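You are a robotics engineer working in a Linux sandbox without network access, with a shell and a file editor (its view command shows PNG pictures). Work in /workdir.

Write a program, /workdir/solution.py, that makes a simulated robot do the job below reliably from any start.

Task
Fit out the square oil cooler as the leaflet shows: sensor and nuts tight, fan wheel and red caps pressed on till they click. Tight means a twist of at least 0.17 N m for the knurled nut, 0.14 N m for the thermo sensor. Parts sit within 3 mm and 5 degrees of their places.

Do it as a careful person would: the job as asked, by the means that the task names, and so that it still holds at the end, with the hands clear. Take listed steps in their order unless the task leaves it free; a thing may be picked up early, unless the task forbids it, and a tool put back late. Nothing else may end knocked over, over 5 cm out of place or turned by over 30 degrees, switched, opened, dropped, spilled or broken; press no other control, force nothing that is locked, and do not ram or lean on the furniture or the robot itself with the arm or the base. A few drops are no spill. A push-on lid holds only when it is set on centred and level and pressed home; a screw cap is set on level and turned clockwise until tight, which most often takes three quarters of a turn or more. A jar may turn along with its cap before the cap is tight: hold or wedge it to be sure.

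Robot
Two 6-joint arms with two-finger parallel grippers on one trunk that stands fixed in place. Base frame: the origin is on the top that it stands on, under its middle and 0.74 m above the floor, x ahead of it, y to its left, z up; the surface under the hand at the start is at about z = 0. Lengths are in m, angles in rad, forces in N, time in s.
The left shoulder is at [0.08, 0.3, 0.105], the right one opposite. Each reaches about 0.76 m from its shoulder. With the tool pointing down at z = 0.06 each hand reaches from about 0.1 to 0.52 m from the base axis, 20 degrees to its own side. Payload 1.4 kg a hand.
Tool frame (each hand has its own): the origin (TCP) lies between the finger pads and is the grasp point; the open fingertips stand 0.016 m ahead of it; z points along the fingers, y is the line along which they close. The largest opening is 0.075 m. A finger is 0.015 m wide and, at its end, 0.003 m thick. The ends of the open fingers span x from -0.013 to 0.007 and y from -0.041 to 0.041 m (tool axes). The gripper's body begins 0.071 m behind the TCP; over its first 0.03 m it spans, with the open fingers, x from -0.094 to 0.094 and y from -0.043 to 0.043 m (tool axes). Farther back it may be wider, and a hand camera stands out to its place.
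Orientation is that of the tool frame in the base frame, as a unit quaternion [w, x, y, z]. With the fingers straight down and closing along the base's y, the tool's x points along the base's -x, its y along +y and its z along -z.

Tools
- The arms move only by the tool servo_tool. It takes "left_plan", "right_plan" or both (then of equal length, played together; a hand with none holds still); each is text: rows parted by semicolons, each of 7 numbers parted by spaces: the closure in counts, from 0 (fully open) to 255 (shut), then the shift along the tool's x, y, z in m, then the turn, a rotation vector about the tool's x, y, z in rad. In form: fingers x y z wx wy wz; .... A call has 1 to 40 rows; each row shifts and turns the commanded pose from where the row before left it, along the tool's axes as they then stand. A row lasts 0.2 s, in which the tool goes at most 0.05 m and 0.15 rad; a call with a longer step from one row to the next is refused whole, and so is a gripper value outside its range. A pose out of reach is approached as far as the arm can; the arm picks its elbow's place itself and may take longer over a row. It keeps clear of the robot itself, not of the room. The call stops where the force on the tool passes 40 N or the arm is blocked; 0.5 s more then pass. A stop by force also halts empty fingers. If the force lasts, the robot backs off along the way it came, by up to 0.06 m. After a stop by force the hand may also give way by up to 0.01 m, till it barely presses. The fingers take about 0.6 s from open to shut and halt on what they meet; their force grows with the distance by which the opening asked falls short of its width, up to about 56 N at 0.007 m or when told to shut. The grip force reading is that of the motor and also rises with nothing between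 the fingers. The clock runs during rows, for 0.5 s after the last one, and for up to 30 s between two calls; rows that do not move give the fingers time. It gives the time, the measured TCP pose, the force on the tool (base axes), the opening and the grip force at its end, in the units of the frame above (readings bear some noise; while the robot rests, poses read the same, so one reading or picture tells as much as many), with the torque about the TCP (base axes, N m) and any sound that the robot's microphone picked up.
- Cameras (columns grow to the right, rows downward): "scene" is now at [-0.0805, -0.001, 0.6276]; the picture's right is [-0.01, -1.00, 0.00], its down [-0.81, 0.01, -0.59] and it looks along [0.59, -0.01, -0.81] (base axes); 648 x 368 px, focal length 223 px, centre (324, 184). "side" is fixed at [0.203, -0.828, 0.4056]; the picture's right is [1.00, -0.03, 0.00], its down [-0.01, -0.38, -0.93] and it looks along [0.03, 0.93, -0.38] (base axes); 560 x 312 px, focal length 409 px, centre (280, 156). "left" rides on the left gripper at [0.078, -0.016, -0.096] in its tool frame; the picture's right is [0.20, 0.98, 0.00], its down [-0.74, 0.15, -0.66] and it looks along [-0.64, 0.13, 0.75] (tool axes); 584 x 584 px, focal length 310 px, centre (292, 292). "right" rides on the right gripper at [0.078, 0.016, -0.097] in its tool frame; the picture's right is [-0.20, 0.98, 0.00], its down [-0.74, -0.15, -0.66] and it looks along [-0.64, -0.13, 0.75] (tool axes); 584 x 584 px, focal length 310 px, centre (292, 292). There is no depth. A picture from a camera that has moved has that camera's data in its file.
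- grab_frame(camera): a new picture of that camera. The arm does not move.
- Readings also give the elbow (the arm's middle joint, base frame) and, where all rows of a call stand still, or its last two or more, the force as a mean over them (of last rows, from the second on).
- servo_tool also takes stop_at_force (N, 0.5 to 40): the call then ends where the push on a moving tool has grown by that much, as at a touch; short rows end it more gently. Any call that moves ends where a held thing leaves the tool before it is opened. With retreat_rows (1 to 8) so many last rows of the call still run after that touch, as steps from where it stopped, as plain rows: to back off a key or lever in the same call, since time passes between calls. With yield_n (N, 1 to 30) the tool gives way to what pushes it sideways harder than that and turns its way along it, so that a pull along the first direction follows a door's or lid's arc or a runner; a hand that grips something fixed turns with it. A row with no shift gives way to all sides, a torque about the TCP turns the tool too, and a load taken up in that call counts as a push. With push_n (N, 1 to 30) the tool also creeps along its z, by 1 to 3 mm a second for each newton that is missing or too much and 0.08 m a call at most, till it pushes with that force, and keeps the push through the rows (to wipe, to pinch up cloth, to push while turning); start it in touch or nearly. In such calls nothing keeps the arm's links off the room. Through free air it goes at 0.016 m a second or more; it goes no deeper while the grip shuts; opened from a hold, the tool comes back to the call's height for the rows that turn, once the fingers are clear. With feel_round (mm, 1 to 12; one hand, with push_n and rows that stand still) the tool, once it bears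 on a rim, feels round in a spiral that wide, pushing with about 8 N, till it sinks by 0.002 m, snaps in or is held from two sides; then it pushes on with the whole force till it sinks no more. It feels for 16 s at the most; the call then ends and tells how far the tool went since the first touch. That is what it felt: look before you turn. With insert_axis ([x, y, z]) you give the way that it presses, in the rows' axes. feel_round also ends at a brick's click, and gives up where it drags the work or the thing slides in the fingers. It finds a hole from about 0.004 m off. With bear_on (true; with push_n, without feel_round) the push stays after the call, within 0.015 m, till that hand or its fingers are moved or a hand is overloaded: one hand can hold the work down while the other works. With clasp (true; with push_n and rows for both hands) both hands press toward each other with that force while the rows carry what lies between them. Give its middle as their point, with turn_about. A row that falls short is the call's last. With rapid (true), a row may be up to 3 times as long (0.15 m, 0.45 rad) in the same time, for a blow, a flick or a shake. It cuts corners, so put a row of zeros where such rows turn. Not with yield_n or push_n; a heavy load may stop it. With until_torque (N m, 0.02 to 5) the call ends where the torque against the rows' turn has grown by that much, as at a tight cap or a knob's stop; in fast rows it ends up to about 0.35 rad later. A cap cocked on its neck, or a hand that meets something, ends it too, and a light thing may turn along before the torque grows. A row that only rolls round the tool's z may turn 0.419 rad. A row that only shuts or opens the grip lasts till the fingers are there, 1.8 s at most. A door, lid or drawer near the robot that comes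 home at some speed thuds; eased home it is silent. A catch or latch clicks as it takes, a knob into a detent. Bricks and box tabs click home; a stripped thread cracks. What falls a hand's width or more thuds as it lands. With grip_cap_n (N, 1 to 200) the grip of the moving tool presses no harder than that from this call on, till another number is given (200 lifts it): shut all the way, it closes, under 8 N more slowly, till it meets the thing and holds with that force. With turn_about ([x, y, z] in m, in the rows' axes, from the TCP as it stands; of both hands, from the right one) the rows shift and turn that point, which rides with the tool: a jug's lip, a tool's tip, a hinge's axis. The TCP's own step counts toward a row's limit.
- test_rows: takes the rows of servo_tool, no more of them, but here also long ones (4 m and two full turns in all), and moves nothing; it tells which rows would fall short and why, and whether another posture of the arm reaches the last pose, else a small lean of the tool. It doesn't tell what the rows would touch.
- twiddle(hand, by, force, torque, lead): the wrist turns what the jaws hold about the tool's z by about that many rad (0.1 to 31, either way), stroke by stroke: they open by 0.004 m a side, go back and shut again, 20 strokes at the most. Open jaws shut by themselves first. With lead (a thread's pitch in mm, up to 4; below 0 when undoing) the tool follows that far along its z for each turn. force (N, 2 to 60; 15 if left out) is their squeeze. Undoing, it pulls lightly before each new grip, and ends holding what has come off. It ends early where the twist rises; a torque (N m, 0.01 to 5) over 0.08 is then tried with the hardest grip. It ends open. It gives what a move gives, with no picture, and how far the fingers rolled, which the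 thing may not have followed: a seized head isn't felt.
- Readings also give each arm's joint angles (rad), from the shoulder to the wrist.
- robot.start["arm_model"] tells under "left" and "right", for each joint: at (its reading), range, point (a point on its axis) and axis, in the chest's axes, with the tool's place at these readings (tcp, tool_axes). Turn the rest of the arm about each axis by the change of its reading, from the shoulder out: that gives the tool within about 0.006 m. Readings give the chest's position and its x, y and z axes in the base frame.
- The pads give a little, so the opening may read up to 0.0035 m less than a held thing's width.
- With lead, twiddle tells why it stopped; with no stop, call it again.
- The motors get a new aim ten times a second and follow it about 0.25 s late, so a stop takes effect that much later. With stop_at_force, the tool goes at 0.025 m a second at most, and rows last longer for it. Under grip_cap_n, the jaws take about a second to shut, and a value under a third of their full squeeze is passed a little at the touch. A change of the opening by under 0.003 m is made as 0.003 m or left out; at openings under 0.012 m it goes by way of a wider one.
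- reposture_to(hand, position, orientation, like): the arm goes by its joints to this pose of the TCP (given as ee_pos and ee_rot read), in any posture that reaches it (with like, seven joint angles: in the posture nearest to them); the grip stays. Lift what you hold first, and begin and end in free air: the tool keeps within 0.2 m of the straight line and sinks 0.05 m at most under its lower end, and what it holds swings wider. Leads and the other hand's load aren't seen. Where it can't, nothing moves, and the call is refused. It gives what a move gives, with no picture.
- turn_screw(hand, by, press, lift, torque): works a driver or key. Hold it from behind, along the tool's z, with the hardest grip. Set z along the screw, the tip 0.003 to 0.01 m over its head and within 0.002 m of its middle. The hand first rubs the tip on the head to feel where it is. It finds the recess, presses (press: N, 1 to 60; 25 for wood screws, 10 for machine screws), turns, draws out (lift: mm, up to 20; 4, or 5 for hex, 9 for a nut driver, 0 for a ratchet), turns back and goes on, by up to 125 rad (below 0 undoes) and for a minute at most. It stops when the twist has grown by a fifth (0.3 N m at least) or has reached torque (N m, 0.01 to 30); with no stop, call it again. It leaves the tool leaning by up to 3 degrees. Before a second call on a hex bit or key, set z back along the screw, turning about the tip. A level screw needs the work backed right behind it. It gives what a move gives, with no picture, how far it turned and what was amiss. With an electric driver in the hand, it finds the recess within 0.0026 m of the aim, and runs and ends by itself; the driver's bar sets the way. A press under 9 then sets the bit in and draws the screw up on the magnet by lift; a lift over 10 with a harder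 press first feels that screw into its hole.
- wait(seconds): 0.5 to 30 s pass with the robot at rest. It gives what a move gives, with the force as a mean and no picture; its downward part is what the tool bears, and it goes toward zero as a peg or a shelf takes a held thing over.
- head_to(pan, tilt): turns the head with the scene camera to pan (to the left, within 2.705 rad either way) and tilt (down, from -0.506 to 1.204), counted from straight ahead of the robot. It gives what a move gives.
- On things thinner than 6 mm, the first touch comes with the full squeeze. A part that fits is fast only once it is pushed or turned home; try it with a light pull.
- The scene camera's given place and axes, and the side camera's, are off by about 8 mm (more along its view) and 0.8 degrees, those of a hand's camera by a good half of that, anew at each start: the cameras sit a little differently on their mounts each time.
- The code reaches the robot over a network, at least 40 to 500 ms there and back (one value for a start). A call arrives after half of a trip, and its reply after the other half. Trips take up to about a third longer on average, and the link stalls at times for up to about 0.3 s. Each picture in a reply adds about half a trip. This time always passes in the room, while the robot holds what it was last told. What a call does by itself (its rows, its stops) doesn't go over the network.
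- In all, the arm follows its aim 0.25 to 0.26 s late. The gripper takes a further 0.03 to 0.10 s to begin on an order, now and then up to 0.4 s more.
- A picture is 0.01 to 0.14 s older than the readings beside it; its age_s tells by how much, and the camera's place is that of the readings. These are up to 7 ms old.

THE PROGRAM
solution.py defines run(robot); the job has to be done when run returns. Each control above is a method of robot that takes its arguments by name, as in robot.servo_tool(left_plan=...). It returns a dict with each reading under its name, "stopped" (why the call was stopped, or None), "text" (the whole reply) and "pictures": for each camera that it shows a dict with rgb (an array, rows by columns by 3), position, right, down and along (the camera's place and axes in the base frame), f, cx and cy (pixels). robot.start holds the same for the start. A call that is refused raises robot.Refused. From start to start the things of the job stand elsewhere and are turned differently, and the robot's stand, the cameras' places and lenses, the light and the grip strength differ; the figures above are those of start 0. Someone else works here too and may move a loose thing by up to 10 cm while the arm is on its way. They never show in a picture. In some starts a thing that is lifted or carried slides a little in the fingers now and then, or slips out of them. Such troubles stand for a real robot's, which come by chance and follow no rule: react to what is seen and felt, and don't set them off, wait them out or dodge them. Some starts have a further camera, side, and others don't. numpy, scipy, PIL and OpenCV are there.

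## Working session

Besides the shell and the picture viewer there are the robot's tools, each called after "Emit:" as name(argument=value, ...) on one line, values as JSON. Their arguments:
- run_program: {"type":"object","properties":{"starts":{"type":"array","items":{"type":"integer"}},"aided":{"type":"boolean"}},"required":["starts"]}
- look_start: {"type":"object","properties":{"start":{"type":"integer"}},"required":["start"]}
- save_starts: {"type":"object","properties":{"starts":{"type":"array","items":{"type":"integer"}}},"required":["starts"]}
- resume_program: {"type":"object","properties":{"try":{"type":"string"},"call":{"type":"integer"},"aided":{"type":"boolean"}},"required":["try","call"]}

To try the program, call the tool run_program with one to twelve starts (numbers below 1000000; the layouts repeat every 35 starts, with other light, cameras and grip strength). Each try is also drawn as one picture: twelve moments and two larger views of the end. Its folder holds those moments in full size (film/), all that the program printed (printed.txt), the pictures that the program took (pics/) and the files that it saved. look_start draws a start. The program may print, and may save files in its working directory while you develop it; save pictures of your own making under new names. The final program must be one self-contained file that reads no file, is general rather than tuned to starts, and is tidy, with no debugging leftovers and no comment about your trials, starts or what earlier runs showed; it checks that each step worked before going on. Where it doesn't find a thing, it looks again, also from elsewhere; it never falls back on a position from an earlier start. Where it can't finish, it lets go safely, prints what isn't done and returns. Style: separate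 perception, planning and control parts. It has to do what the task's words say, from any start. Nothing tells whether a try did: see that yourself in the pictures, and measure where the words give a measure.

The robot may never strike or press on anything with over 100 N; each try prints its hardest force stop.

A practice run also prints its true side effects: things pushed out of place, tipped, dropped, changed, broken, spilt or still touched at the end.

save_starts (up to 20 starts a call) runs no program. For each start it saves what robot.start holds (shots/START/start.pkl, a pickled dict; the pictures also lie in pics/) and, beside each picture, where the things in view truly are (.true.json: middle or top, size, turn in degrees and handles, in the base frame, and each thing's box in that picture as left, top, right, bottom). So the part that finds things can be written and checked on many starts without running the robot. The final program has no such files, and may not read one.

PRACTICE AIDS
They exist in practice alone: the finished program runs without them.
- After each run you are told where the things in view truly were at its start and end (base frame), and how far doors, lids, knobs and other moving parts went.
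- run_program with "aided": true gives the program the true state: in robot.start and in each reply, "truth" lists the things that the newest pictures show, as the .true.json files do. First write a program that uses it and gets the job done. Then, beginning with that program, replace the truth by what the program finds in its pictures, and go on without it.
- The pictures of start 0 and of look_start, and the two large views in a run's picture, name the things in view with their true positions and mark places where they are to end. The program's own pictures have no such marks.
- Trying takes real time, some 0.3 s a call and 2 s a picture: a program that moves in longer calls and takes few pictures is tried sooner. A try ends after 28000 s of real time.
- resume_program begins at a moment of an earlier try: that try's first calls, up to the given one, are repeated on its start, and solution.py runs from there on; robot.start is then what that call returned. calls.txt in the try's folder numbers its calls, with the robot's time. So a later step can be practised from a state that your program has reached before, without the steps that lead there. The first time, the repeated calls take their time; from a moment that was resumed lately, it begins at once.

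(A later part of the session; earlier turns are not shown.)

```bash
cd /workdir && ls && wc -l src/*.py
```

```text
__pycache__
all.py
ba0.pkl
ba0.py
cfit.py
col0.py
ctx.sh
dev.py
dev2.py
dev3.py
dims1.pkl
dims1.py
dims10.py
dims2.pkl
dims2.py
dims3.pkl
dims3.py
dims4.py
dims5.py
dims6.py
dims7.py
dims8.py
dims9.py
drops.py
ed.py
estat.py
exp.py
fake.py
fall.py
fing0.py
fing1.py
fl.sh
fmiss.py
fset.pkl
fset.py
fstat.pkl
fstat.py
ftest.py
geval.py
grip0.py
gstat.pkl
gstat.py
gtest.py
held.py
hstat.py
kerr.py
kfit.py
kfit2.py
kfit3.py
kfit4.py
kfit5.py
kget.pkl
kget.py
kin.py
lay.py
leaf.json
lg.sh
lib.py
lint.py
ltest.py
mont.py
p1.py
pics
plot.py
plotlay.py
prof.py
ptest.out
ptest.py
room0.py
room1.py
room2.py
rstat.py
runs
shots
show.py
solution.py
src
src_016
src_019
src_020
src_021
src_024
src_026
start0
stub_drops.py
t1.py
t2.py
t3.py
t4.py
t5.py
t6.py
t7.py
ttest.py
v
wstat.py
   123 src/a_geometry.py
    49 src/a_kinematics.py
   151 src/b_solids.py
   205 src/c_models.py
    25 src/c_robot.py
   223 src/d_tracker.py
   200 src/e_belief.py
   151 src/f_scene.py
   259 src/g_finder.py
   118 src/h_space.py
   423 src/i_grasps.py
   171 src/j_control.py
   452 src/k_job.py
  2550 total
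```

```bash
cd /workdir && cat src/h_space.py src/j_control.py
```

```text
# ======================================================================================
# Planning: free room and ways through it
# ======================================================================================

PARKED = np.array([0.0, -0.4, 0.03, 1.3, 0.0, 0.0])    # where an arm waits while the other one works
LIFT = np.array([0, -1, 0, 0, 0, 0])
SLOPES = (0.0, 1.5)


class Setback(Exception):
    """A step that did not work out."""


def line_of(start, goal, step):
    count = int(np.ceil(np.abs(goal - start).max() / step + 1e-9))
    return np.linspace(start, goal, count + 1)[1:]


def drawn_back(tools, height, slope):
    """The tool raised; on a slope it also backs off against the way that it leans."""
    out = raised(tools, height)
    out[..., :2, 3] -= slope * max(height - 5 * MM, 0) * tools[..., :2, 2]
    return out


class Space:
    """The room that one arm has, at a given opening of its fingers."""

    def __init__(self, scene, hand, width=None, without=(), margin=2 * MM):
        self.hand, self.width, self.margin = hand, hand.width if width is None else width, margin
        things = [thing for thing in scene.known() if thing not in without]
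        self.floor = 0.0 if scene.cooler.known else COOLER.height
        self.load = [np.c_[apply(thing.local, thing.kind.balls[:, :3]), thing.kind.balls[:, 3]]
                     for thing in things if thing.parent is hand]
        bulks = [(np.eye(4), bulk) for bulk in ROBOT_STANDS]
        bulks += [(frame, bulk) for thing in things if thing.parent is not hand
                  for frame in [thing.frame()] for bulk in thing.kind.bulks]
        self.backs = np.array([inverse(frame @ pose(bulk.middle) @ turned(1, bulk.lean))[:3]
                               for frame, bulk in bulks], np.float32)
        self.halves = np.array([bulk.half for _, bulk in bulks], np.float32)
        self.roundings = np.array([bulk.rounding for _, bulk in bulks], np.float32)
        other, = (other for other in scene.hands.values() if other is not hand)
        self.other = robot_balls(other.side, other.frames_at(PARKED), other.width)

    def gaps(self, postures):
        """For each posture its distance from the table, the arms, end stops, refused postures and each obstacle."""
        if len(postures) > 60:
            return np.vstack([self.gaps(some) for some in np.array_split(postures, len(postures) // 60 + 1)])
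        true = self.hand.true_posture(postures)
        frames = link_frames(self.hand.side, np.where(np.isnan(true), postures, true))
        centres, radii = robot_balls(self.hand.side, frames, self.width, self.load)

        def to_balls(first, others, sizes):
            squares = (norm(centres[:, first:, None]) ** 2 + norm(others)[..., None, :] ** 2
                       - 2 * centres[:, first:] @ np.swapaxes(others, -1, -2))
            return (np.sqrt(np.abs(squares)) - sizes - radii[first:, None]).min((1, 2))

        x, y, z = (np.maximum(np.abs(centres.astype(np.float32) @ self.backs[:, i, :3].T + self.backs[:, i, 3])
                              - self.halves[:, i], 0) for i in range(3))
        beside = np.maximum(np.sqrt(x * x + y * y) - self.roundings, 0)
        return np.c_[(centres[..., 2] - radii)[:, 4:].min(1) - self.floor, to_balls(0, *self.other) - 20 * MM,
                     to_balls(12, centres[:, :4], radii[:4] - 10 * MM), 0.5 * (joint_room(true) - 0.01),
                     0.1 * (norm(postures[:, None] - np.reshape(self.hand.refused, (-1, 6))) - 0.15),
                     (np.sqrt(beside * beside + z * z) - radii[:, None].astype(np.float32))[:, 1:].min(1)]

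    def ways_out(self, posture):
        """Postures higher up, or farther back, than this one."""
        tool = self.hand.tool_at(posture)
        tools = [drawn_back(tool, height, slope) for height in mm(20, 50, 90, 140) for slope in SLOPES]
        postures = np.vstack([self.hand.posture_for(np.array(tools)), posture + np.outer((0.08, 0.18, 0.3, 0.45), LIFT)])
        return postures[np.isfinite(postures).all(1)]

    def route(self, start, goal):
        """Postures to pass on a way that keeps well clear, as far as its two ends allow."""
        ends = np.array([start, goal])
        end_gaps, end_places = self.gaps(ends), self.hand.tool_at(ends)[:, :3, 3]
        margins = np.full(end_gaps.shape[1], 20 * MM)
        margins[0] = 20 * MM if self.floor else 75 * MM

        def clear(postures, care):
            away = norm(self.hand.tool_at(postures)[:, None, :3, 3] - end_places)
            needs = (end_gaps - 1.5 * MM + 0.2 * care ** 2 * np.maximum(away - 10 * MM, 0)[..., None]).min(1)
            return (self.gaps(postures) > np.minimum(needs, care * margins)).all(1)

        chance = np.random.default_rng(0)
        stops = np.vstack([self.ways_out(end) for end in ends])
        for count, care in ((0, 1), (60, 1), (200, 0.7), (300, 0.4)):
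            extra = (start + chance.uniform(-0.2, 1.2, (count, 1)).clip(0, 1) * (goal - start)
                     + chance.uniform(0, 1, (count, 1)) * chance.normal(0.5 * LIFT, 0.35, (count, 6)))
            nodes = np.vstack([stops, extra]).clip(LOWEST + 0.08, HIGHEST - 0.06)
            nodes = np.vstack([ends, nodes[clear(nodes, care)]])
            way = shortest_way(nodes, lambda a, b: clear(line_of(a, b, 0.03), care).all())
            if way:
                return nodes[way]
        raise Setback("there is no free way for the arm")


def shortest_way(nodes, passable):
    """The way from the first posture to the second, trying only those legs that it would take."""
    lengths = norm((nodes[:, None] - nodes) * (1, 1, 1, 0.7, 0.5, 0.3))
    lengths += 0.05 + 0.05 * lengths ** 2
    tried = set()
    for _ in range(250):
        before = dijkstra(lengths, indices=1, return_predecessors=True)[1]
        if before[0] < 0:
            break
        way = [0]
        while way[-1] != 1:
            way.append(before[way[-1]])
        for a, b in set(zip(way, way[1:])) - tried:
            tried.add((a, b))
            if not passable(nodes[a], nodes[b]):
                lengths[a, b] = lengths[b, a] = 0
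        if lengths[way[:-1], way[1:]].all():
            return way
    return []


# ======================================================================================
# Control
# ======================================================================================

def between(start, goal, share):
    twist = to_twist(inverse(start) @ goal)
    return start @ from_twist(twist * share)


class Arm:
    """Moves one arm. Poses are true ones, postures are joint readings. Rows are queued, then played."""
    FRICTION = mm(4, 8, 8, 6.5, 5.5, 5.5)    # by how much a joint trails its command
    STIFFNESS = np.array([80, 80, 80, 10, 10, 10])    # of the joints, N m per rad

    def __init__(self, robot, scene, side):
        self.robot, self.scene, self.side, self.hand = robot, scene, side, scene.hands[side]
        self.closure, self.rows, self.clicked = 0, [], False
        self.forget_aim()

    @property
    def load(self):
        return next((thing for thing in self.scene.things if thing.parent is self.hand), None)

    def forget_aim(self):
        self.aim, self.wanted, self.lead = self.hand.read_pose, self.hand.posture, np.zeros(6)

    def trim(self, gain):
        """In free air: takes what the arm is off its aim into the next commands."""
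        self.aim = between(self.aim, tool_pose(self.side, self.hand.posture + self.lead), gain)

    def lag(self):
        return self.hand.frame()[:3, 3] - self.hand.tool_at(self.wanted)[:3, 3]

    def queue_postures(self, postures, pace=1):
        for wanted in postures:
            self.lead = np.clip(self.lead + 2 * (wanted - self.wanted), -self.FRICTION, self.FRICTION)
            aim = tool_pose(self.side, np.clip(wanted + self.lead, LOWEST + 0.01, HIGHEST - 0.01))
            whole = to_twist(inverse(self.aim) @ aim) / pace
            count = int(max(norm(whole[:3]) / 0.048, norm(whole[3:]) / 0.145)) + 1
            aims = [between(self.aim, aim, share) for share in np.linspace(0, 1, count + 1)]
            self.rows += [(self.closure, to_twist(inverse(a) @ b)) for a, b in zip(aims, aims[1:])]
            self.aim, self.wanted = aim, wanted

    def queue_poses(self, tools, pace=1):
        self.queue_postures(self.posture_for(tools), pace)

    def queue_opening(self, width):
        self.closure = int(np.clip(round(255 * (1 - width / FULL_WIDTH)), 0, 255))
        self.rows.append((self.closure, np.zeros(6)))

    def play(self, **options):
        """Plays the queued rows. Returns the last reply, or raises where the load has slipped out."""
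        rows, self.rows = self.rows, []
        if any(norm(twist[:3]) > 0.049 or norm(twist[3:]) > 0.148 for _, twist in rows):
            options["rapid"] = True
        for first in range(0, len(rows), 40):
            plan = "; ".join(f"{closure} " + " ".join(f"{value:.6f}" for value in twist)
                             for closure, twist in rows[first:first + 40])
            try:
                reply = self.robot.servo_tool(**{f"{self.side}_plan": plan}, **options)
            except self.robot.Refused as refusal:
                for _, twist in reversed(rows[first:]):
                    self.aim = self.aim @ inverse(from_twist(twist))
                self.wanted = self.hand.posture
                raise Setback(f"a move was refused ({refusal})") from refusal
            self.scene.note(reply)
            self.clicked |= "snap" in reply["text"] or "click" in reply["text"]
            if reply["stopped"] or "out of reach" in reply["text"]:
                self.forget_aim()
                break
        load = self.load
        if load and self.hand.width < max(HOLDS[load.kind].width - 8 * MM, 1.2 * MM):
            self.scene.note_fall(load)
            raise Setback(f"the {load.kind.name} slipped out of the fingers")
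        if "out of reach" in reply["text"]:
            self.hand.refused.append(self.hand.posture)
            raise Setback("the arm would go no farther")
        return reply

    def settle(self):
        """A stretched arm may still be swaying when a move ends."""
        for _ in range(4):
            before = self.hand.read_pose[:3, 3]
            if norm(before - BASES[self.side]) > 0.47:
                self.scene.note(self.robot.wait(seconds=0.5))
            if norm(self.hand.read_pose[:3, 3] - before) < 1.5 * MM:
                break

    def posture_for(self, tools):
        postures = self.hand.posture_for(np.array(tools))
        if np.min(joint_room(postures)) < -0.03:
            raise Setback("a pose is out of the arm's reach")
        return postures

    def travel(self, goal):
        """Goes to a posture by a free way, starting and ending gently."""
        width = max(self.hand.width, FULL_WIDTH * (1 - self.closure / 255))
        way = Space(self.scene, self.hand, width).route(self.hand.posture, goal)
        self.trim(0.7)
        for start, end in zip(way, way[1:]):
            tools = self.hand.tool_at(np.linspace(start, end, 9))
            steps = np.array([to_twist(inverse(a) @ b) for a, b in zip(tools, tools[1:])])
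            count = int(8 * max(norm(steps[:, :3]).max() / 0.031, norm(steps[:, 3:]).max() / 0.095)) + 2
            shares = np.arange(1, count + 1)[:, None] / count
            self.queue_postures(start + shares ** 2 * (3 - 2 * shares) * (end - start))
        self.play()
        self.settle()
        if norm(self.hand.frame()[:3, 3] - self.hand.tool_at(goal)[:3, 3]) > 20 * MM:
            raise Setback("the arm was held up on its way")

    def glide(self, goal, step=8 * MM, gain=0.6):
        """Goes to a pose in a straight line, by about one step a row. In touch, give no gain."""
        start = self.hand.tool_at(self.wanted)
        twist = to_twist(inverse(start) @ goal)
        count = int(max(norm(twist[:3]), 0.1 * norm(twist[3:])) / step) + 1
        self.trim(gain)
        self.queue_poses([between(start, goal, (row + 1) / count) for row in range(count)])
        self.play()
        self.settle()

    def close_in(self, goal, step):
        """Glides to a pose in free air, and again where friction leaves the arm short of it."""
        for _ in range(4):
            self.glide(goal, step)
            if norm(self.lag()) < 2 * MM:
                break

    def slack(self, pull):
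        """How far the tool follows a light pull to and fro."""
        start, ends = self.hand.tool_at(self.wanted), []
        for side in (1, -1):
            self.glide(shifted(start, side * pull), 10 * MM, 0)
            ends.append(apply(self.hand.frame(), PINCH))
        self.queue_poses([start])
        return (ends[0] - ends[1]) @ unit(pull)

    def rise(self, height, gain, slope=0.0):
        start = self.hand.tool_at(self.wanted)
        self.trim(gain)
        self.queue_poses([drawn_back(start, level, slope) for level in line_of(0, height, 10 * MM)])
        self.play()

    def bear_down(self, posture, force):
        """Presses the fingertips down, by aiming each soft joint as far past the posture as it will yield."""
        frames = link_frames(self.side, posture)
        levers = [np.cross(frame[:3, axis], apply(frames[-1], TIP) - frame[:3, 3])[2]
                  for frame, axis in zip(frames, AXES)]
        self.queue_postures(line_of(self.wanted, posture - force * np.array(levers) / self.STIFFNESS, 0.015))
        return self.play()

    def open(self, width):
        self.queue_opening(width)
        self.play()

    def shut(self, force):
        self.queue_opening(0)
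        self.play(grip_cap_n=force)

    def withdraw(self):
        """Rises straight up, as far as it takes to be in free air."""
        if not self.load:
            self.open(max(self.hand.width, 36 * MM))
        heights = np.arange(12) * 10 * MM
        postures = self.hand.posture_for(np.array([raised(self.hand.frame(), height) for height in heights]))
        able = np.cumprod(self.hand.room(postures) > 0).sum()
        if able:
            height = heights[Space(self.scene, self.hand).gaps(postures[:able]).min(1).clip(max=15 * MM).argmax()]
            if height:
                self.glide(raised(self.hand.frame(), height), 10 * MM, 0)
```

```bash
cd /workdir && cat src/k_job.py
```

```text
# ======================================================================================
# The job
# ======================================================================================

class Job:
    def __init__(self, robot):
        self.robot, self.scene = robot, Scene(robot)
        self.arms = {hand: Arm(robot, self.scene, side) for side, hand in self.scene.hands.items()}
        self.chance = np.random.default_rng(0)
        self.seats, self.setbacks = [], 0

    # ---- looking ----

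    def use(self, hand):
        """The arm of a hand, with the other one out of its way."""
        for other, arm in self.arms.items():
            if other is not hand and norm(other.posture - PARKED) > 0.15:
                arm.travel(PARKED)
        return self.arms.get(hand)

    def survey(self):
        scene = self.scene
        view = scene.look("scene")
        for pan in (0.4, 0.0, 0.8, -0.3):
            if find_room(view):
                break
            scene.note(self.robot.head_to(pan=pan, tilt=0.9))
            view = scene.look("scene")
        if not find_room(view):
            raise Setback("the bench and its leaflets are not to be seen")
        discover(view)
        for side in BASES:
            view = scene.look(side)
            view.review(1.0)
            discover(view)
        self.use(None)
        discover(scene.look("scene"))
        self.find([scene.cooler])
        search = Search(scene, self.chance)
        for _ in range(10):
            if not all(thing.known for thing in scene.things if thing.kind in PARTS):
                self.look_about(search)
        self.seats = leaflet_seats(scene)
        return True

    def look_about(self, search):
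        hand, posture = search.next_view()
        self.use(hand).travel(posture)
        view = self.scene.look(hand.side)
        view.review(1.0)
        discover(view)
        search.note_view(hand)

    def examine(self, thing):
        """Makes sure of a fallen part that has been sighted, and of how it lies."""
        sighted = thing.middle
        try:
            move = plan_close_look(self.scene, thing, self.chance)
            arm = self.use(move.hand)
            arm.travel(arm.posture_for(move.grip))
            arm.open(FULL_WIDTH)
        finally:
            thing.known = False
        view = self.scene.look(arm.side)
        view.review(0.4)
        discover(view)
        thing.glimpsed = norm(thing.middle - sighted) > 40 * MM

    def find(self, things):
        """The handiest of some like things, searched for if need be."""
        first, search = things[0], None
        if not (first.known or first.fallen) and first.kind.radius > 20 * MM:
            discover(self.scene.look("scene"))
        for _ in range(15):
            thing = min(things, key=lambda thing: (not thing.known, thing.glimpsed, stretch(self.scene, thing)))
            if not thing.known:
                search = search or Search(self.scene, self.chance, first)
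                self.look_about(search)
            elif thing.glimpsed:
                self.examine(thing)
            else:
                return thing
        if not first.known and first is not self.scene.cooler:
            self.scene.note_fall(first)
        raise Setback(f"the {first.kind.name} is not to be found")

    def look_at_part(self, arm, thing):
        view = self.scene.look(arm.side)
        there = view.locate(thing, least=View.FAINT if thing.fallen else View.SOME)
        there = thing.known = there or thing.fallen and view.share(thing) < 0.6
        view.review(0.26, [thing])
        discover(view)
        if not there:
            raise Setback(f"the {thing.kind.name} does not lie as it seemed to")

    def look_at_work(self, arm):
        """Locates the cooler and the large parts on it."""
        scene, view = self.scene, self.scene.look(arm.side)
        parts = [seat.thing for seat in self.seats if seat.done and seat.kind in (SHROUD, MOTOR, GUARD)]
        for thing in [scene.cooler] + parts:
            thing.loosen(spread(0.25 * MM, 0.25 * MM, 0, 0, 0, 0.1 * DEG))
        found = [view.locate(scene.cooler, least=View.FAINT if parts else View.SOME)]
        found += [view.locate(part, np.zeros((6, 6)), View.FAINT) for part in parts]
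        if not any(found):
            scene.cooler.known = False
            raise Setback("the oil cooler is not where it was")
        if not found[0]:
            view.locate(scene.cooler, np.zeros((6, 6)), share=0)    # a single stud may be all that shows
        return view

    def look_at_load(self, arm, seat):
        thing = arm.load
        if seat.entry:
            view = self.look_at_work(arm)
        else:
            view = self.scene.look(arm.side)
            view.review(0.35)
            discover(view)
        pinch = upright(*apply(arm.hand.frame(), PINCH), heading_of(arm.hand.frame()))
        slide = adjoint(inverse(thing.frame()) @ pinch)
        thing.loosen(slide @ spread(*mm(0.3, 0.3, 0.4), *[0.4 * DEG] * 3) @ slide.T)
        leeway = slide @ spread(*mm(1.2, 0.8, 2.5), *np.array([2, 6, 6]) * DEG) @ slide.T
        if not view.locate(thing, leeway, View.FAINT) and seat.entry:
            raise Setback(f"the {thing.kind.name} is not to be seen in the fingers")

    # ---- taking and setting down ----

    def take(self, thing, seat):
        planner = MovePlanner(self.scene, thing, seat)
        move, hold, clear = planner.plan(), planner.hold, planner.clear
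        if not move.score:
            self.tow(thing)
            return
        arm = self.use(move.hand)

        def tool(height):
            return drawn_back(thing.frame() @ move.grip, height, SLOPES[way])

        way = planner.taking_ease(move.hand, thing.frame() @ move.grip[None]).argmax()
        arm.queue_opening(hold.opening)
        arm.travel(arm.posture_for(tool(clear + HOVER)))
        self.look_at_part(arm, thing)
        if not planner.taking_ease(move.hand, tool(0)[None])[way].all():
            raise Setback(f"the {thing.kind.name} needs another grip")
        arm.glide(tool(clear + 3 * MM), 6 * MM)
        self.look_at_part(arm, thing)
        arm.glide(tool(4.5 * MM), 5 * MM)
        arm.close_in(tool(0.7 * MM), 2 * MM)
        if norm(arm.lag()) < 5 * MM:
            arm.shut(hold.force)
        if abs(move.hand.width - hold.width) > 4.5 * MM:
            if self.setbacks >= 2:
                move.hand.refused.append(move.hand.posture)
            arm.open(hold.opening)
            arm.rise(clear + HOVER, 0, SLOPES[way])
            thing.glimpsed = thing.fallen
            raise Setback(f"the fingers did not get hold of the {thing.kind.name}")
        perched = thing.middle[2] > 40 * MM
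        thing.pass_to(move.hand)
        nudge = adjoint(inverse(thing.local) @ pose(PINCH))
        turn = 3 * DEG * bool(thing.kind.folds or thing.tipped)
        thing.loosen(nudge @ spread(*mm(0.8, 1.5, 0.8), 1 * DEG + turn * thing.tipped, 1 * DEG, turn) @ nudge.T)
        arm.rise(clear + HOVER, 0, SLOPES[way] * (not perched))
        if perched:
            arm.withdraw()

    def tow(self, thing):
        planner = TowPlanner(self.scene, thing)
        hand, grip, shift = planner.plan(self.chance)
        arm = self.use(hand)

        def tool(distance, way):
            return shifted(planner.short_of(thing.frame() @ grip, distance), way)

        arm.queue_opening(planner.opening)
        arm.travel(arm.posture_for(tool(HOVER, UP * HOVER)))
        self.look_at_part(arm, thing)
        for distance in (HOVER, 0):
            arm.close_in(tool(distance, -4 * MM * UP), 2.5 * MM)
        arm.shut(20)
        arm.glide(tool(0, shift), 4 * MM, 0)
        arm.open(planner.opening)
        arm.glide(tool(HOVER, shift), 4 * MM, 0)
        arm.glide(tool(HOVER, shift + UP * HOVER))
        thing.local = shifted(thing.local, shift)
        self.scene.note_fall(thing)
        discover(self.scene.look(arm.side))

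    def set_down(self, move):
        if not move.score:
            raise Setback("there is no way to set the part down")
        arm, seat = self.arms[move.hand], move.seat
        thing = arm.load

        def tool(height):
            return raised(seat.frame() @ move.attitude, height) @ inverse(thing.local)

        arm.travel(arm.posture_for(tool(seat.entry + HOVER)))
        self.look_at_load(arm, seat)
        if seat.entry:
            arm.clicked = False
            self.enter(arm, seat, tool)
            self.leave_on_seat(arm, seat, tool)
        else:
            self.leave_on_bench(arm, seat, tool)

    def leave_on_bench(self, arm, spot, tool):
        thing, hold = arm.load, HOLDS[spot.kind]
        if self.scene.clearance(spot.place) < thing.kind.radius + 3 * MM:
            raise Setback("the spot on the bench is not free")
        arm.glide(tool(5 * MM), 5 * MM)
        arm.glide(tool(-2.5 * MM), 3 * MM)
        height = arm.lag()[2] - 2.5 * MM
        if height > 6 * MM:
            raise Setback(f"the {thing.kind.name} does not reach the bench")
        arm.glide(tool(height), 8 * MM, 0)
        thing.put(self.scene.base, thing.kind.settled(thing.frame()), np.zeros((6, 6)))
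        thing.loosen(thing.drift(4 * MM, 3 * DEG))
        arm.open(hold.width + 10 * MM)
        arm.rise(max(thing.kind.height - hold.height, thing.kind.radius * thing.tipped) + 15 * MM, 0.7)
        thing.glimpsed = thing.fallen
        if not thing.fallen:
            self.look_at_part(arm, thing)

    def enter(self, arm, seat, tool):
        """Leads the held part down its guide. Where it catches at the top, wiggles it, then aims anew."""
        thing, length, axes = arm.load, seat.entry - seat.stop, turned(2, heading_of(tool(0)))

        def below(height):
            offset = seat.offset(thing)[:3, 3]
            return offset[2] < height and norm(offset[:2]) < 4 * MM

        def threaded():
            return seat.kind not in ON_STUDS or arm.slack(9 * MM * axes[:3, 0]) < 5.5 * MM

        arm.glide(tool(seat.entry + 10 * MM), 4 * MM)
        for nudge in apply(axes, mm((0, 0, 0), (-1.2, 0, 0), (1, 0, 0), (-2.6, 0, 0), (-0.5, 1.4, 0),
                                    (-0.5, -1.4, 0), (2.4, 0, 0))):
            arm.glide(shifted(tool(seat.entry + 5 * MM), nudge), 1.7 * MM)
            self.look_at_load(arm, seat)
            arm.glide(shifted(tool(seat.entry + 2 * MM), nudge), 1.2 * MM)
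            arm.glide(shifted(tool(seat.entry - 6.5 * MM), nudge), 1.4 * MM, 0.5)
            if not below(seat.entry - min(7 * MM, length) / 2):
                arm.queue_poses([shifted(tool(seat.entry - 6.5 * MM), nudge + wiggle)
                                 for wiggle in [*ring(0.7, 0, 6), *ring(1.3, 0, 10), 0]])
                arm.play()
            if below(seat.entry - min(7 * MM, length) / 2) and threaded():
                arm.glide(tool(seat.stop - 2.5 * MM), 5 * MM, 0)
                if below(seat.stop + 1 * MM + 0.28 * length):
                    return
            arm.glide(tool(seat.entry + 10 * MM), 6 * MM, 0)
        raise Setback(f"the {thing.kind.name} does not go on")

    def leave_on_seat(self, arm, seat, tool):
        """Lets go and draws back. A part that needs no fastening is checked at once."""
        kind, height = seat.kind, seat.offset(arm.load)[2, 3]
        arm.glide(tool(height), 8 * MM, 0)
        seat.receive(arm.load)
        arm.open(HOLDS[kind].width + 10 * MM)
        arm.rise(max(seat.entry - height, kind.height) - HOLDS[kind].height + 15 * MM, 0.7)
        if kind in PRESSED and arm.clicked:
            seat.fasten()
        elif kind is SPACER:
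            self.watch_slide(arm, seat)
        elif kind not in PRESSED and kind not in PITCHES:
            self.inspect(arm, seat)
            seat.done = True

    def look_at_seat(self, arm, seat):
        leeway = spread(*mm(1, 1, 5), 2 * DEG, 2 * DEG, 20 * DEG)
        if seat.kind not in ON_STUDS and seat.kind not in PITCHES:
            leeway = spread(*mm(2, 2, 6), 4 * DEG, 4 * DEG, 10 * DEG)
        return self.look_at_work(arm).locate(seat.thing, leeway, View.FAINT)

    def watch_slide(self, arm, seat):
        """A spacer slides down the last of its stud by itself, at times slowly."""
        for _ in range(4):
            if not self.look_at_seat(arm, seat) or seat.offset(seat.thing)[2, 3] < 3 * MM:
                break
            self.scene.note(self.robot.wait(seconds=4))
        seat.receive(seat.thing)
        seat.done = True

    def inspect(self, arm, seat):
        """A part that is not seen on its seat counts as fallen."""
        seen = self.look_at_seat(arm, seat)
        if not (seen and seat.holds(seat.thing)):
            self.unseat(seat, seen)

    def unseat(self, seat, seen):
        self.scene.note_fall(seat.thing)
        seat.thing.known, seat.thing = seen, None
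        raise Setback(f"the {seat.kind.name} is not home")

    # ---- pressing ----

    def press(self, seat):
        """Presses on a part with shut fingers, ever harder, until it clicks."""
        move = plan_press(self.scene, seat, self.chance)
        arm = self.use(move.hand)

        def tool(height):
            return raised(seat.frame() @ move.grip, seat.stop + height)

        arm.queue_opening(0)
        arm.travel(arm.posture_for(tool(HOVER)))
        arm.glide(tool(10 * MM), 4 * MM)
        self.inspect(arm, seat)
        arm.clicked = False
        arm.glide(tool(3 * MM), 2 * MM)
        arm.glide(tool(-2 * MM), 2 * MM)
        touch = arm.wanted
        for force in (9, 15, 21, 26, 30, 33):
            if arm.bear_down(touch, force)["stopped"] or arm.clicked:
                break
        arm.bear_down(touch, 0)
        arm.glide(tool(HOVER), 8 * MM, 0)
        if not arm.clicked:
            raise Setback(f"the {seat.kind.name} does not click")
        seat.fasten()

    # ---- screwing ----

    def tighten(self, seat):
        """Turns a part down its thread stroke by stroke, until it withstands a slow, firm twist."""
        thing, hold, swing = seat.thing, HOLDS[seat.kind], plan_swing(self.scene, seat)
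        arm, pitch, opening = self.use(swing.hand), PITCHES[seat.kind], hold.width + 10 * MM
        clear = seat.kind.height - hold.height + HOVER

        def tool(heading, above=0.0):
            height = np.clip(seat.offset(thing)[2, 3], 0, seat.stop) + above
            return seat.frame() @ tool_over(hold.point(swing.lean) + UP * height, heading, swing.lean)

        def heading():
            middle = (swing.first + swing.last) / 2
            return middle + yaw_of(swing.hand.frame() @ inverse(tool(middle)))

        def regrip(force):
            start = swing.first
            if seat.kind.folds:
                start -= (start - yaw_of(seat.offset(thing)) - 30 * DEG) % (60 * DEG)
            arm.queue_poses(tool(line_of(heading(), start, 0.3), 1 * MM), 3)
            arm.queue_poses([tool(start)])
            arm.shut(force)
            if swing.hand.width < hold.width - 5 * MM:
                if not (seen or seat.wound):
                    self.unseat(seat, False)
                raise Setback(f"the fingers missed the {seat.kind.name}")

        def stroke(headings, torque):
            start = heading()
            arm.queue_poses(tool(headings, -2 * MM), 3)
            stopped = arm.play(until_torque=torque)["stopped"] or ""
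            angle = heading() - start
            seat.wound -= angle
            height = max(0, seat.offset(thing)[2, 3] + pitch * angle / (2 * np.pi))
            thing.local = upright(*seat.place + UP * height, heading() - 30 * DEG)
            thing.loosen(spread(0, 0, 0.3 * MM, 0, 0, 5 * DEG))
            arm.queue_opening(opening)
            return stopped

        def run_down():
            """Briskly while the thread is sure to run free, then gently."""
            start = heading()
            free = np.clip(start + seat.wound - length + 0.9, swing.last, start)
            return stroke(np.r_[line_of(start, free, 0.24), line_of(free, swing.last, 0.09)], 0.22)

        arm.queue_opening(opening)
        arm.travel(arm.posture_for(tool(swing.home, clear)))
        seen = self.look_at_seat(arm, seat)
        arm.glide(tool(swing.home, clear - 10 * MM), 5 * MM)
        arm.glide(tool(swing.home, 1 * MM), 5 * MM)
        arm.trim(0.6)
        length, tight = 2 * np.pi * seat.stop / pitch, False
        strokes = int((max(length - seat.wound, 0) + 6) / (swing.first - swing.last - 0.4)) + 3
        while strokes and not tight:
            regrip(25)
            strokes -= 1
            if run_down() or not strokes:
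                arm.play()
                self.look_at_seat(arm, seat)
                arm.trim(1)
                regrip(45)
                tight = "torque" in stroke(line_of(heading(), heading() - 0.5, 0.025), 0.33)
                arm.play()
                arm.trim(1)
        arm.queue_poses(tool(line_of(heading(), swing.home, 0.14), 1 * MM))
        arm.glide(tool(swing.home, clear), 8 * MM, 0)
        seat.done = self.look_at_seat(arm, seat) and seat.offset(thing)[2, 3] < 2.5 * MM and tight
        if not seat.done:
            raise Setback(f"the {seat.kind.name} is not tight")

    # ---- the whole ----

    def advance(self, seat):
        """Does the next thing that a seat needs, and says whether it is done."""
        scene = self.scene
        self.find([scene.cooler])
        held = [arm.load for arm in self.arms.values() if arm.load]
        if held:
            self.set_down(MovePlanner(scene, held[0], seat).plan(aside=self.setbacks >= 2))
        elif seat.thing and seat.kind in PITCHES:
            self.tighten(seat)
        elif seat.thing and seat.kind in PRESSED:
            self.press(seat)
        elif seat.thing:
            seat.done = True
        else:
            loose = scene.loose(seat.kind)
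            thing = self.find([thing for thing in loose if thing.fallen] or loose)
            if seat.holds(thing):
                seat.receive(thing)
            else:
                self.take(thing, seat)
        return seat.done

    def clear_away(self):
        """Sets down what is still held, and takes the hands away."""
        for arm in self.arms.values():
            if arm.load:
                seat = next(seat for seat in self.seats if not seat.done)
                self.set_down(MovePlanner(self.scene, arm.load, seat).plan(aside=True))
        self.use(None)
        return True

    def persist(self, step, *arguments):
        """Repeats a step until it says that it is done, drawing the hands back after each setback."""
        self.setbacks = min(self.setbacks, 1)
        for _ in range(40):
            try:
                for arm in self.arms.values():
                    if self.setbacks:
                        arm.withdraw()
                done, self.setbacks = step(*arguments), 0
                if done:
                    return True
            except Setback as setback:
                print(f"Setback: {setback}.")
                self.setbacks += 1
                if self.setbacks > 6:
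                    break
        return False


def run(robot):
    job = Job(robot)
    if job.persist(job.survey) and all(job.persist(job.advance, seat) for seat in job.seats):
        print("The oil cooler is fitted out.")
    else:
        print("Not fitted:", ", ".join(seat.kind.name for seat in job.seats if not seat.done) or "all parts")
    if not job.persist(job.clear_away):
        print("The hands are not clear.")
```

```bash
cd /workdir && ls runs | tail -15; cat lg.sh ctx.sh t7.py; cat dev3.py
```

```text
024_start67
024_start69
025_start26
026_start18
026_start20
026_start72
026_start74
026_start75
026_start80
026_start83
026_start86
026_start92
026_start93
026_start94
026_start99
#!/bin/bash
# lg.sh run from to  : compact log
sed -n "/$2/,/${3:-ZZZZ}/p" runs/$1/out.txt | sed -E 's/; the commanded.*//; s/ +/ /g; s/ servo//; s/, /,/g; s/\[ /[/g; s/\| tilt/t/; s/ yaw [-0-9.]+$//; s/.until_torque.:/T/; s/,.rapid.: True//; s/.grip_cap_n.:/G/; s/\((left|right) hand\)//; s/pic (l|r)[a-z]+ view/view/; s/ sup / /; s/share //' | sed -z 's/\n lag/ lag/g; s/\(view [0-9]*\)\n/\1/g' | cut -c1-${W:-170}
#!/bin/bash
# ctx.sh run pattern nth before [after] : compact log round the nth match
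n=$(grep -n "$2" runs/$1/out.txt | sed -n "${3}p" | cut -d: -f1)
sed -n "$((n-$4)),$((n+${5:-0}))p" runs/$1/out.txt | grep -vE "${X:-^    (oil cooler|fan shroud|fan motor|fan guard) (ok|NO)}" | sed -E 's/; the commanded.*//; s/ +/ /g; s/ servo//; s/, /,/g; s/\[ /[/g; s/\| tilt/t/; s/ yaw [-0-9.]+$//; s/.until_torque.:/T/; s/,.rapid.: True//; s/.grip_cap_n.:/G/; s/\((left|right) hand\)//; s/pic (l|r)[a-z]+ view/view/; s/ sup / /; s/share //; s/\] \[[-0-9.,]+\] w/] w/; s/ t[0-9]+ / /' | sed -z 's/\n lag/ lag/g; s/\(view [0-9]*\)\n/\1/g' | cut -c1-${W:-170}
from gtest import *
V=pickle.load(open('runs/024_start20/views.pkl','rb'));n=0
for i,v in list(enumerate(V))[-85::6]:
    v['run']='024_start20';v['s']=20;sc,view=build(v);x=sc.all(GUARD)[0];sc.note_fall(x);t0=time.time();FallFinder(view,x).find()
    print(i,x.known and fmt(x.frame()),'%.1f'%(time.time()-t0),Picture(v['pic']).project(apply(inverse(v['cam']),mm(281,-91,30))))
del V
V=pickle.load(open('runs/024_start18/views.pkl','rb'));v=V[33];v['run']='024_start18';v['s']=18;sc,view=build(v)
for h in sc.hands.values(): h.posture=PARKED.copy();h.unsettle(0)
x=max(sc.all(CAP),key=lambda t:tilt_of(t.frame()));x.fallen=True;seat=leaflet_seats(sc)[1]
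for _ in range(4):
    t0=time.time();m=MovePlanner(sc,x,seat).plan();print(fmt(x.frame()),m.score,m.hand.side,m.seat.place,tilt_of(m.attitude)/DEG,180-tilt_of(x.frame()@m.grip)/DEG,time.time()-t0)
    x.put(m.hand,inverse(m.grip),flat_spread(0,0));m=MovePlanner(sc,x,seat).plan()
    if m.seat is seat: break
    x.put(sc.base,x.kind.settled(m.seat.frame()@m.attitude),flat_spread(0,0))
"""runs the program (src/*.py) with logging"""
from dev2 import *
import builtins
def logged(robot,M=lib,patch=None,main=None,cap=5400):
    log=Log(robot);log.Refused=robot.Refused;log.cap=cap;hook(log,M)
    def wrap_(cls,name,desc):
        f=getattr(cls,name)
        def g(self,*a,**k):
            log.say(name.upper(),desc(self,*a,**k));return f(self,*a,**k)
        setattr(cls,name,g)
    J=M.Job;ini=J.__init__
    def init(self,r): ini(self,r);log.arms={a.side:a for a in self.arms.values()};log.job=self
    J.__init__=init
    wrap_(J,'take',lambda s,t,seat:t.kind.name+' '+fmt(t.frame())+' real %d cpu %d'%(time.time()-log.t0,time.process_time()))
    wrap_(J,'look_about',lambda s,*a:[t.kind.name for t in s.scene.things if not t.known][:3])
    wrap_(J,'examine',lambda s,t:t.kind.name+' '+fmt(t.frame()))
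    wrap_(J,'tow',lambda s,t:t.kind.name+' '+fmt(t.frame()))
    wrap_(J,'leave_on_seat',lambda s,arm,seat,t:fmt(seat.offset(arm.load)))
    sl=M.Arm.slack
    def slack(s,p): r=sl(s,p);log.say('SLACK %.1f'%(r/MM));return r
    M.Arm.slack=slack
    wrap_(J,'press',lambda s,seat:seat.kind.name)
    pl=M.MovePlanner.plan
    def plan(self,*a,**k):
        t=time.process_time();m=pl(self,*a,**k);m.score and log.say('PLAN',m.hand.side,'score %.2f lean %.0f'%(m.score,180-tilt_of(m.grip)/DEG),'seat' if m.seat.entry else 'RELAY',np.round(m.seat.place*1e3),'cpu %.1f'%(time.process_time()-t));return m
    M.MovePlanner.plan=plan
    ps=M.plan_swing
    def ps2(*a):
        w=ps(*a);log.say('SWING',w.hand.side,'lean %.0f arc %.0f'%(w.lean/DEG,(w.first-w.last)/DEG));return w
    M.plan_swing=ps2
    gl=M.Arm.glide
    def glide(self,*a,**k):
        r=gl(self,*a,**k);log.say('   lag',np.round(self.lag()*1e3,1));return r
    M.Arm.glide=glide
    ds=M.Finder.discover
    def discover(self,*a,**k):
        b=set(self.scene.known());r=ds(self,*a,**k)
        for t in self.scene.known():
            if t not in b: log.say('    FOUND',t.kind.name,fmt(t.frame()),tfmt(true_of(log,t)))
        return r
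    M.Finder.discover=discover
    ff=M.FallFinder.find
    def find(self):
        t=time.process_time();ff(self);x=self.thing;log.say('    FALLFIND',x.kind.name,*([fmt(x.frame()),np.round(x.middle*1e3),'T%.0f'%(tilt_of(x.frame())/DEG),x.glimpsed] if x.known else ['none']),tfmt(true_of(log,x)),'cpu %.1f'%(time.process_time()-t))
    M.FallFinder.find=find
    def pr(*a): log.say('PRINT',*a);builtins.print(*a)
    M.print=pr
    if patch: patch(M,log)
    try: (main or M.run)(log)
    except DevCap: print('DEV CAP')
    finally: log.save()
```

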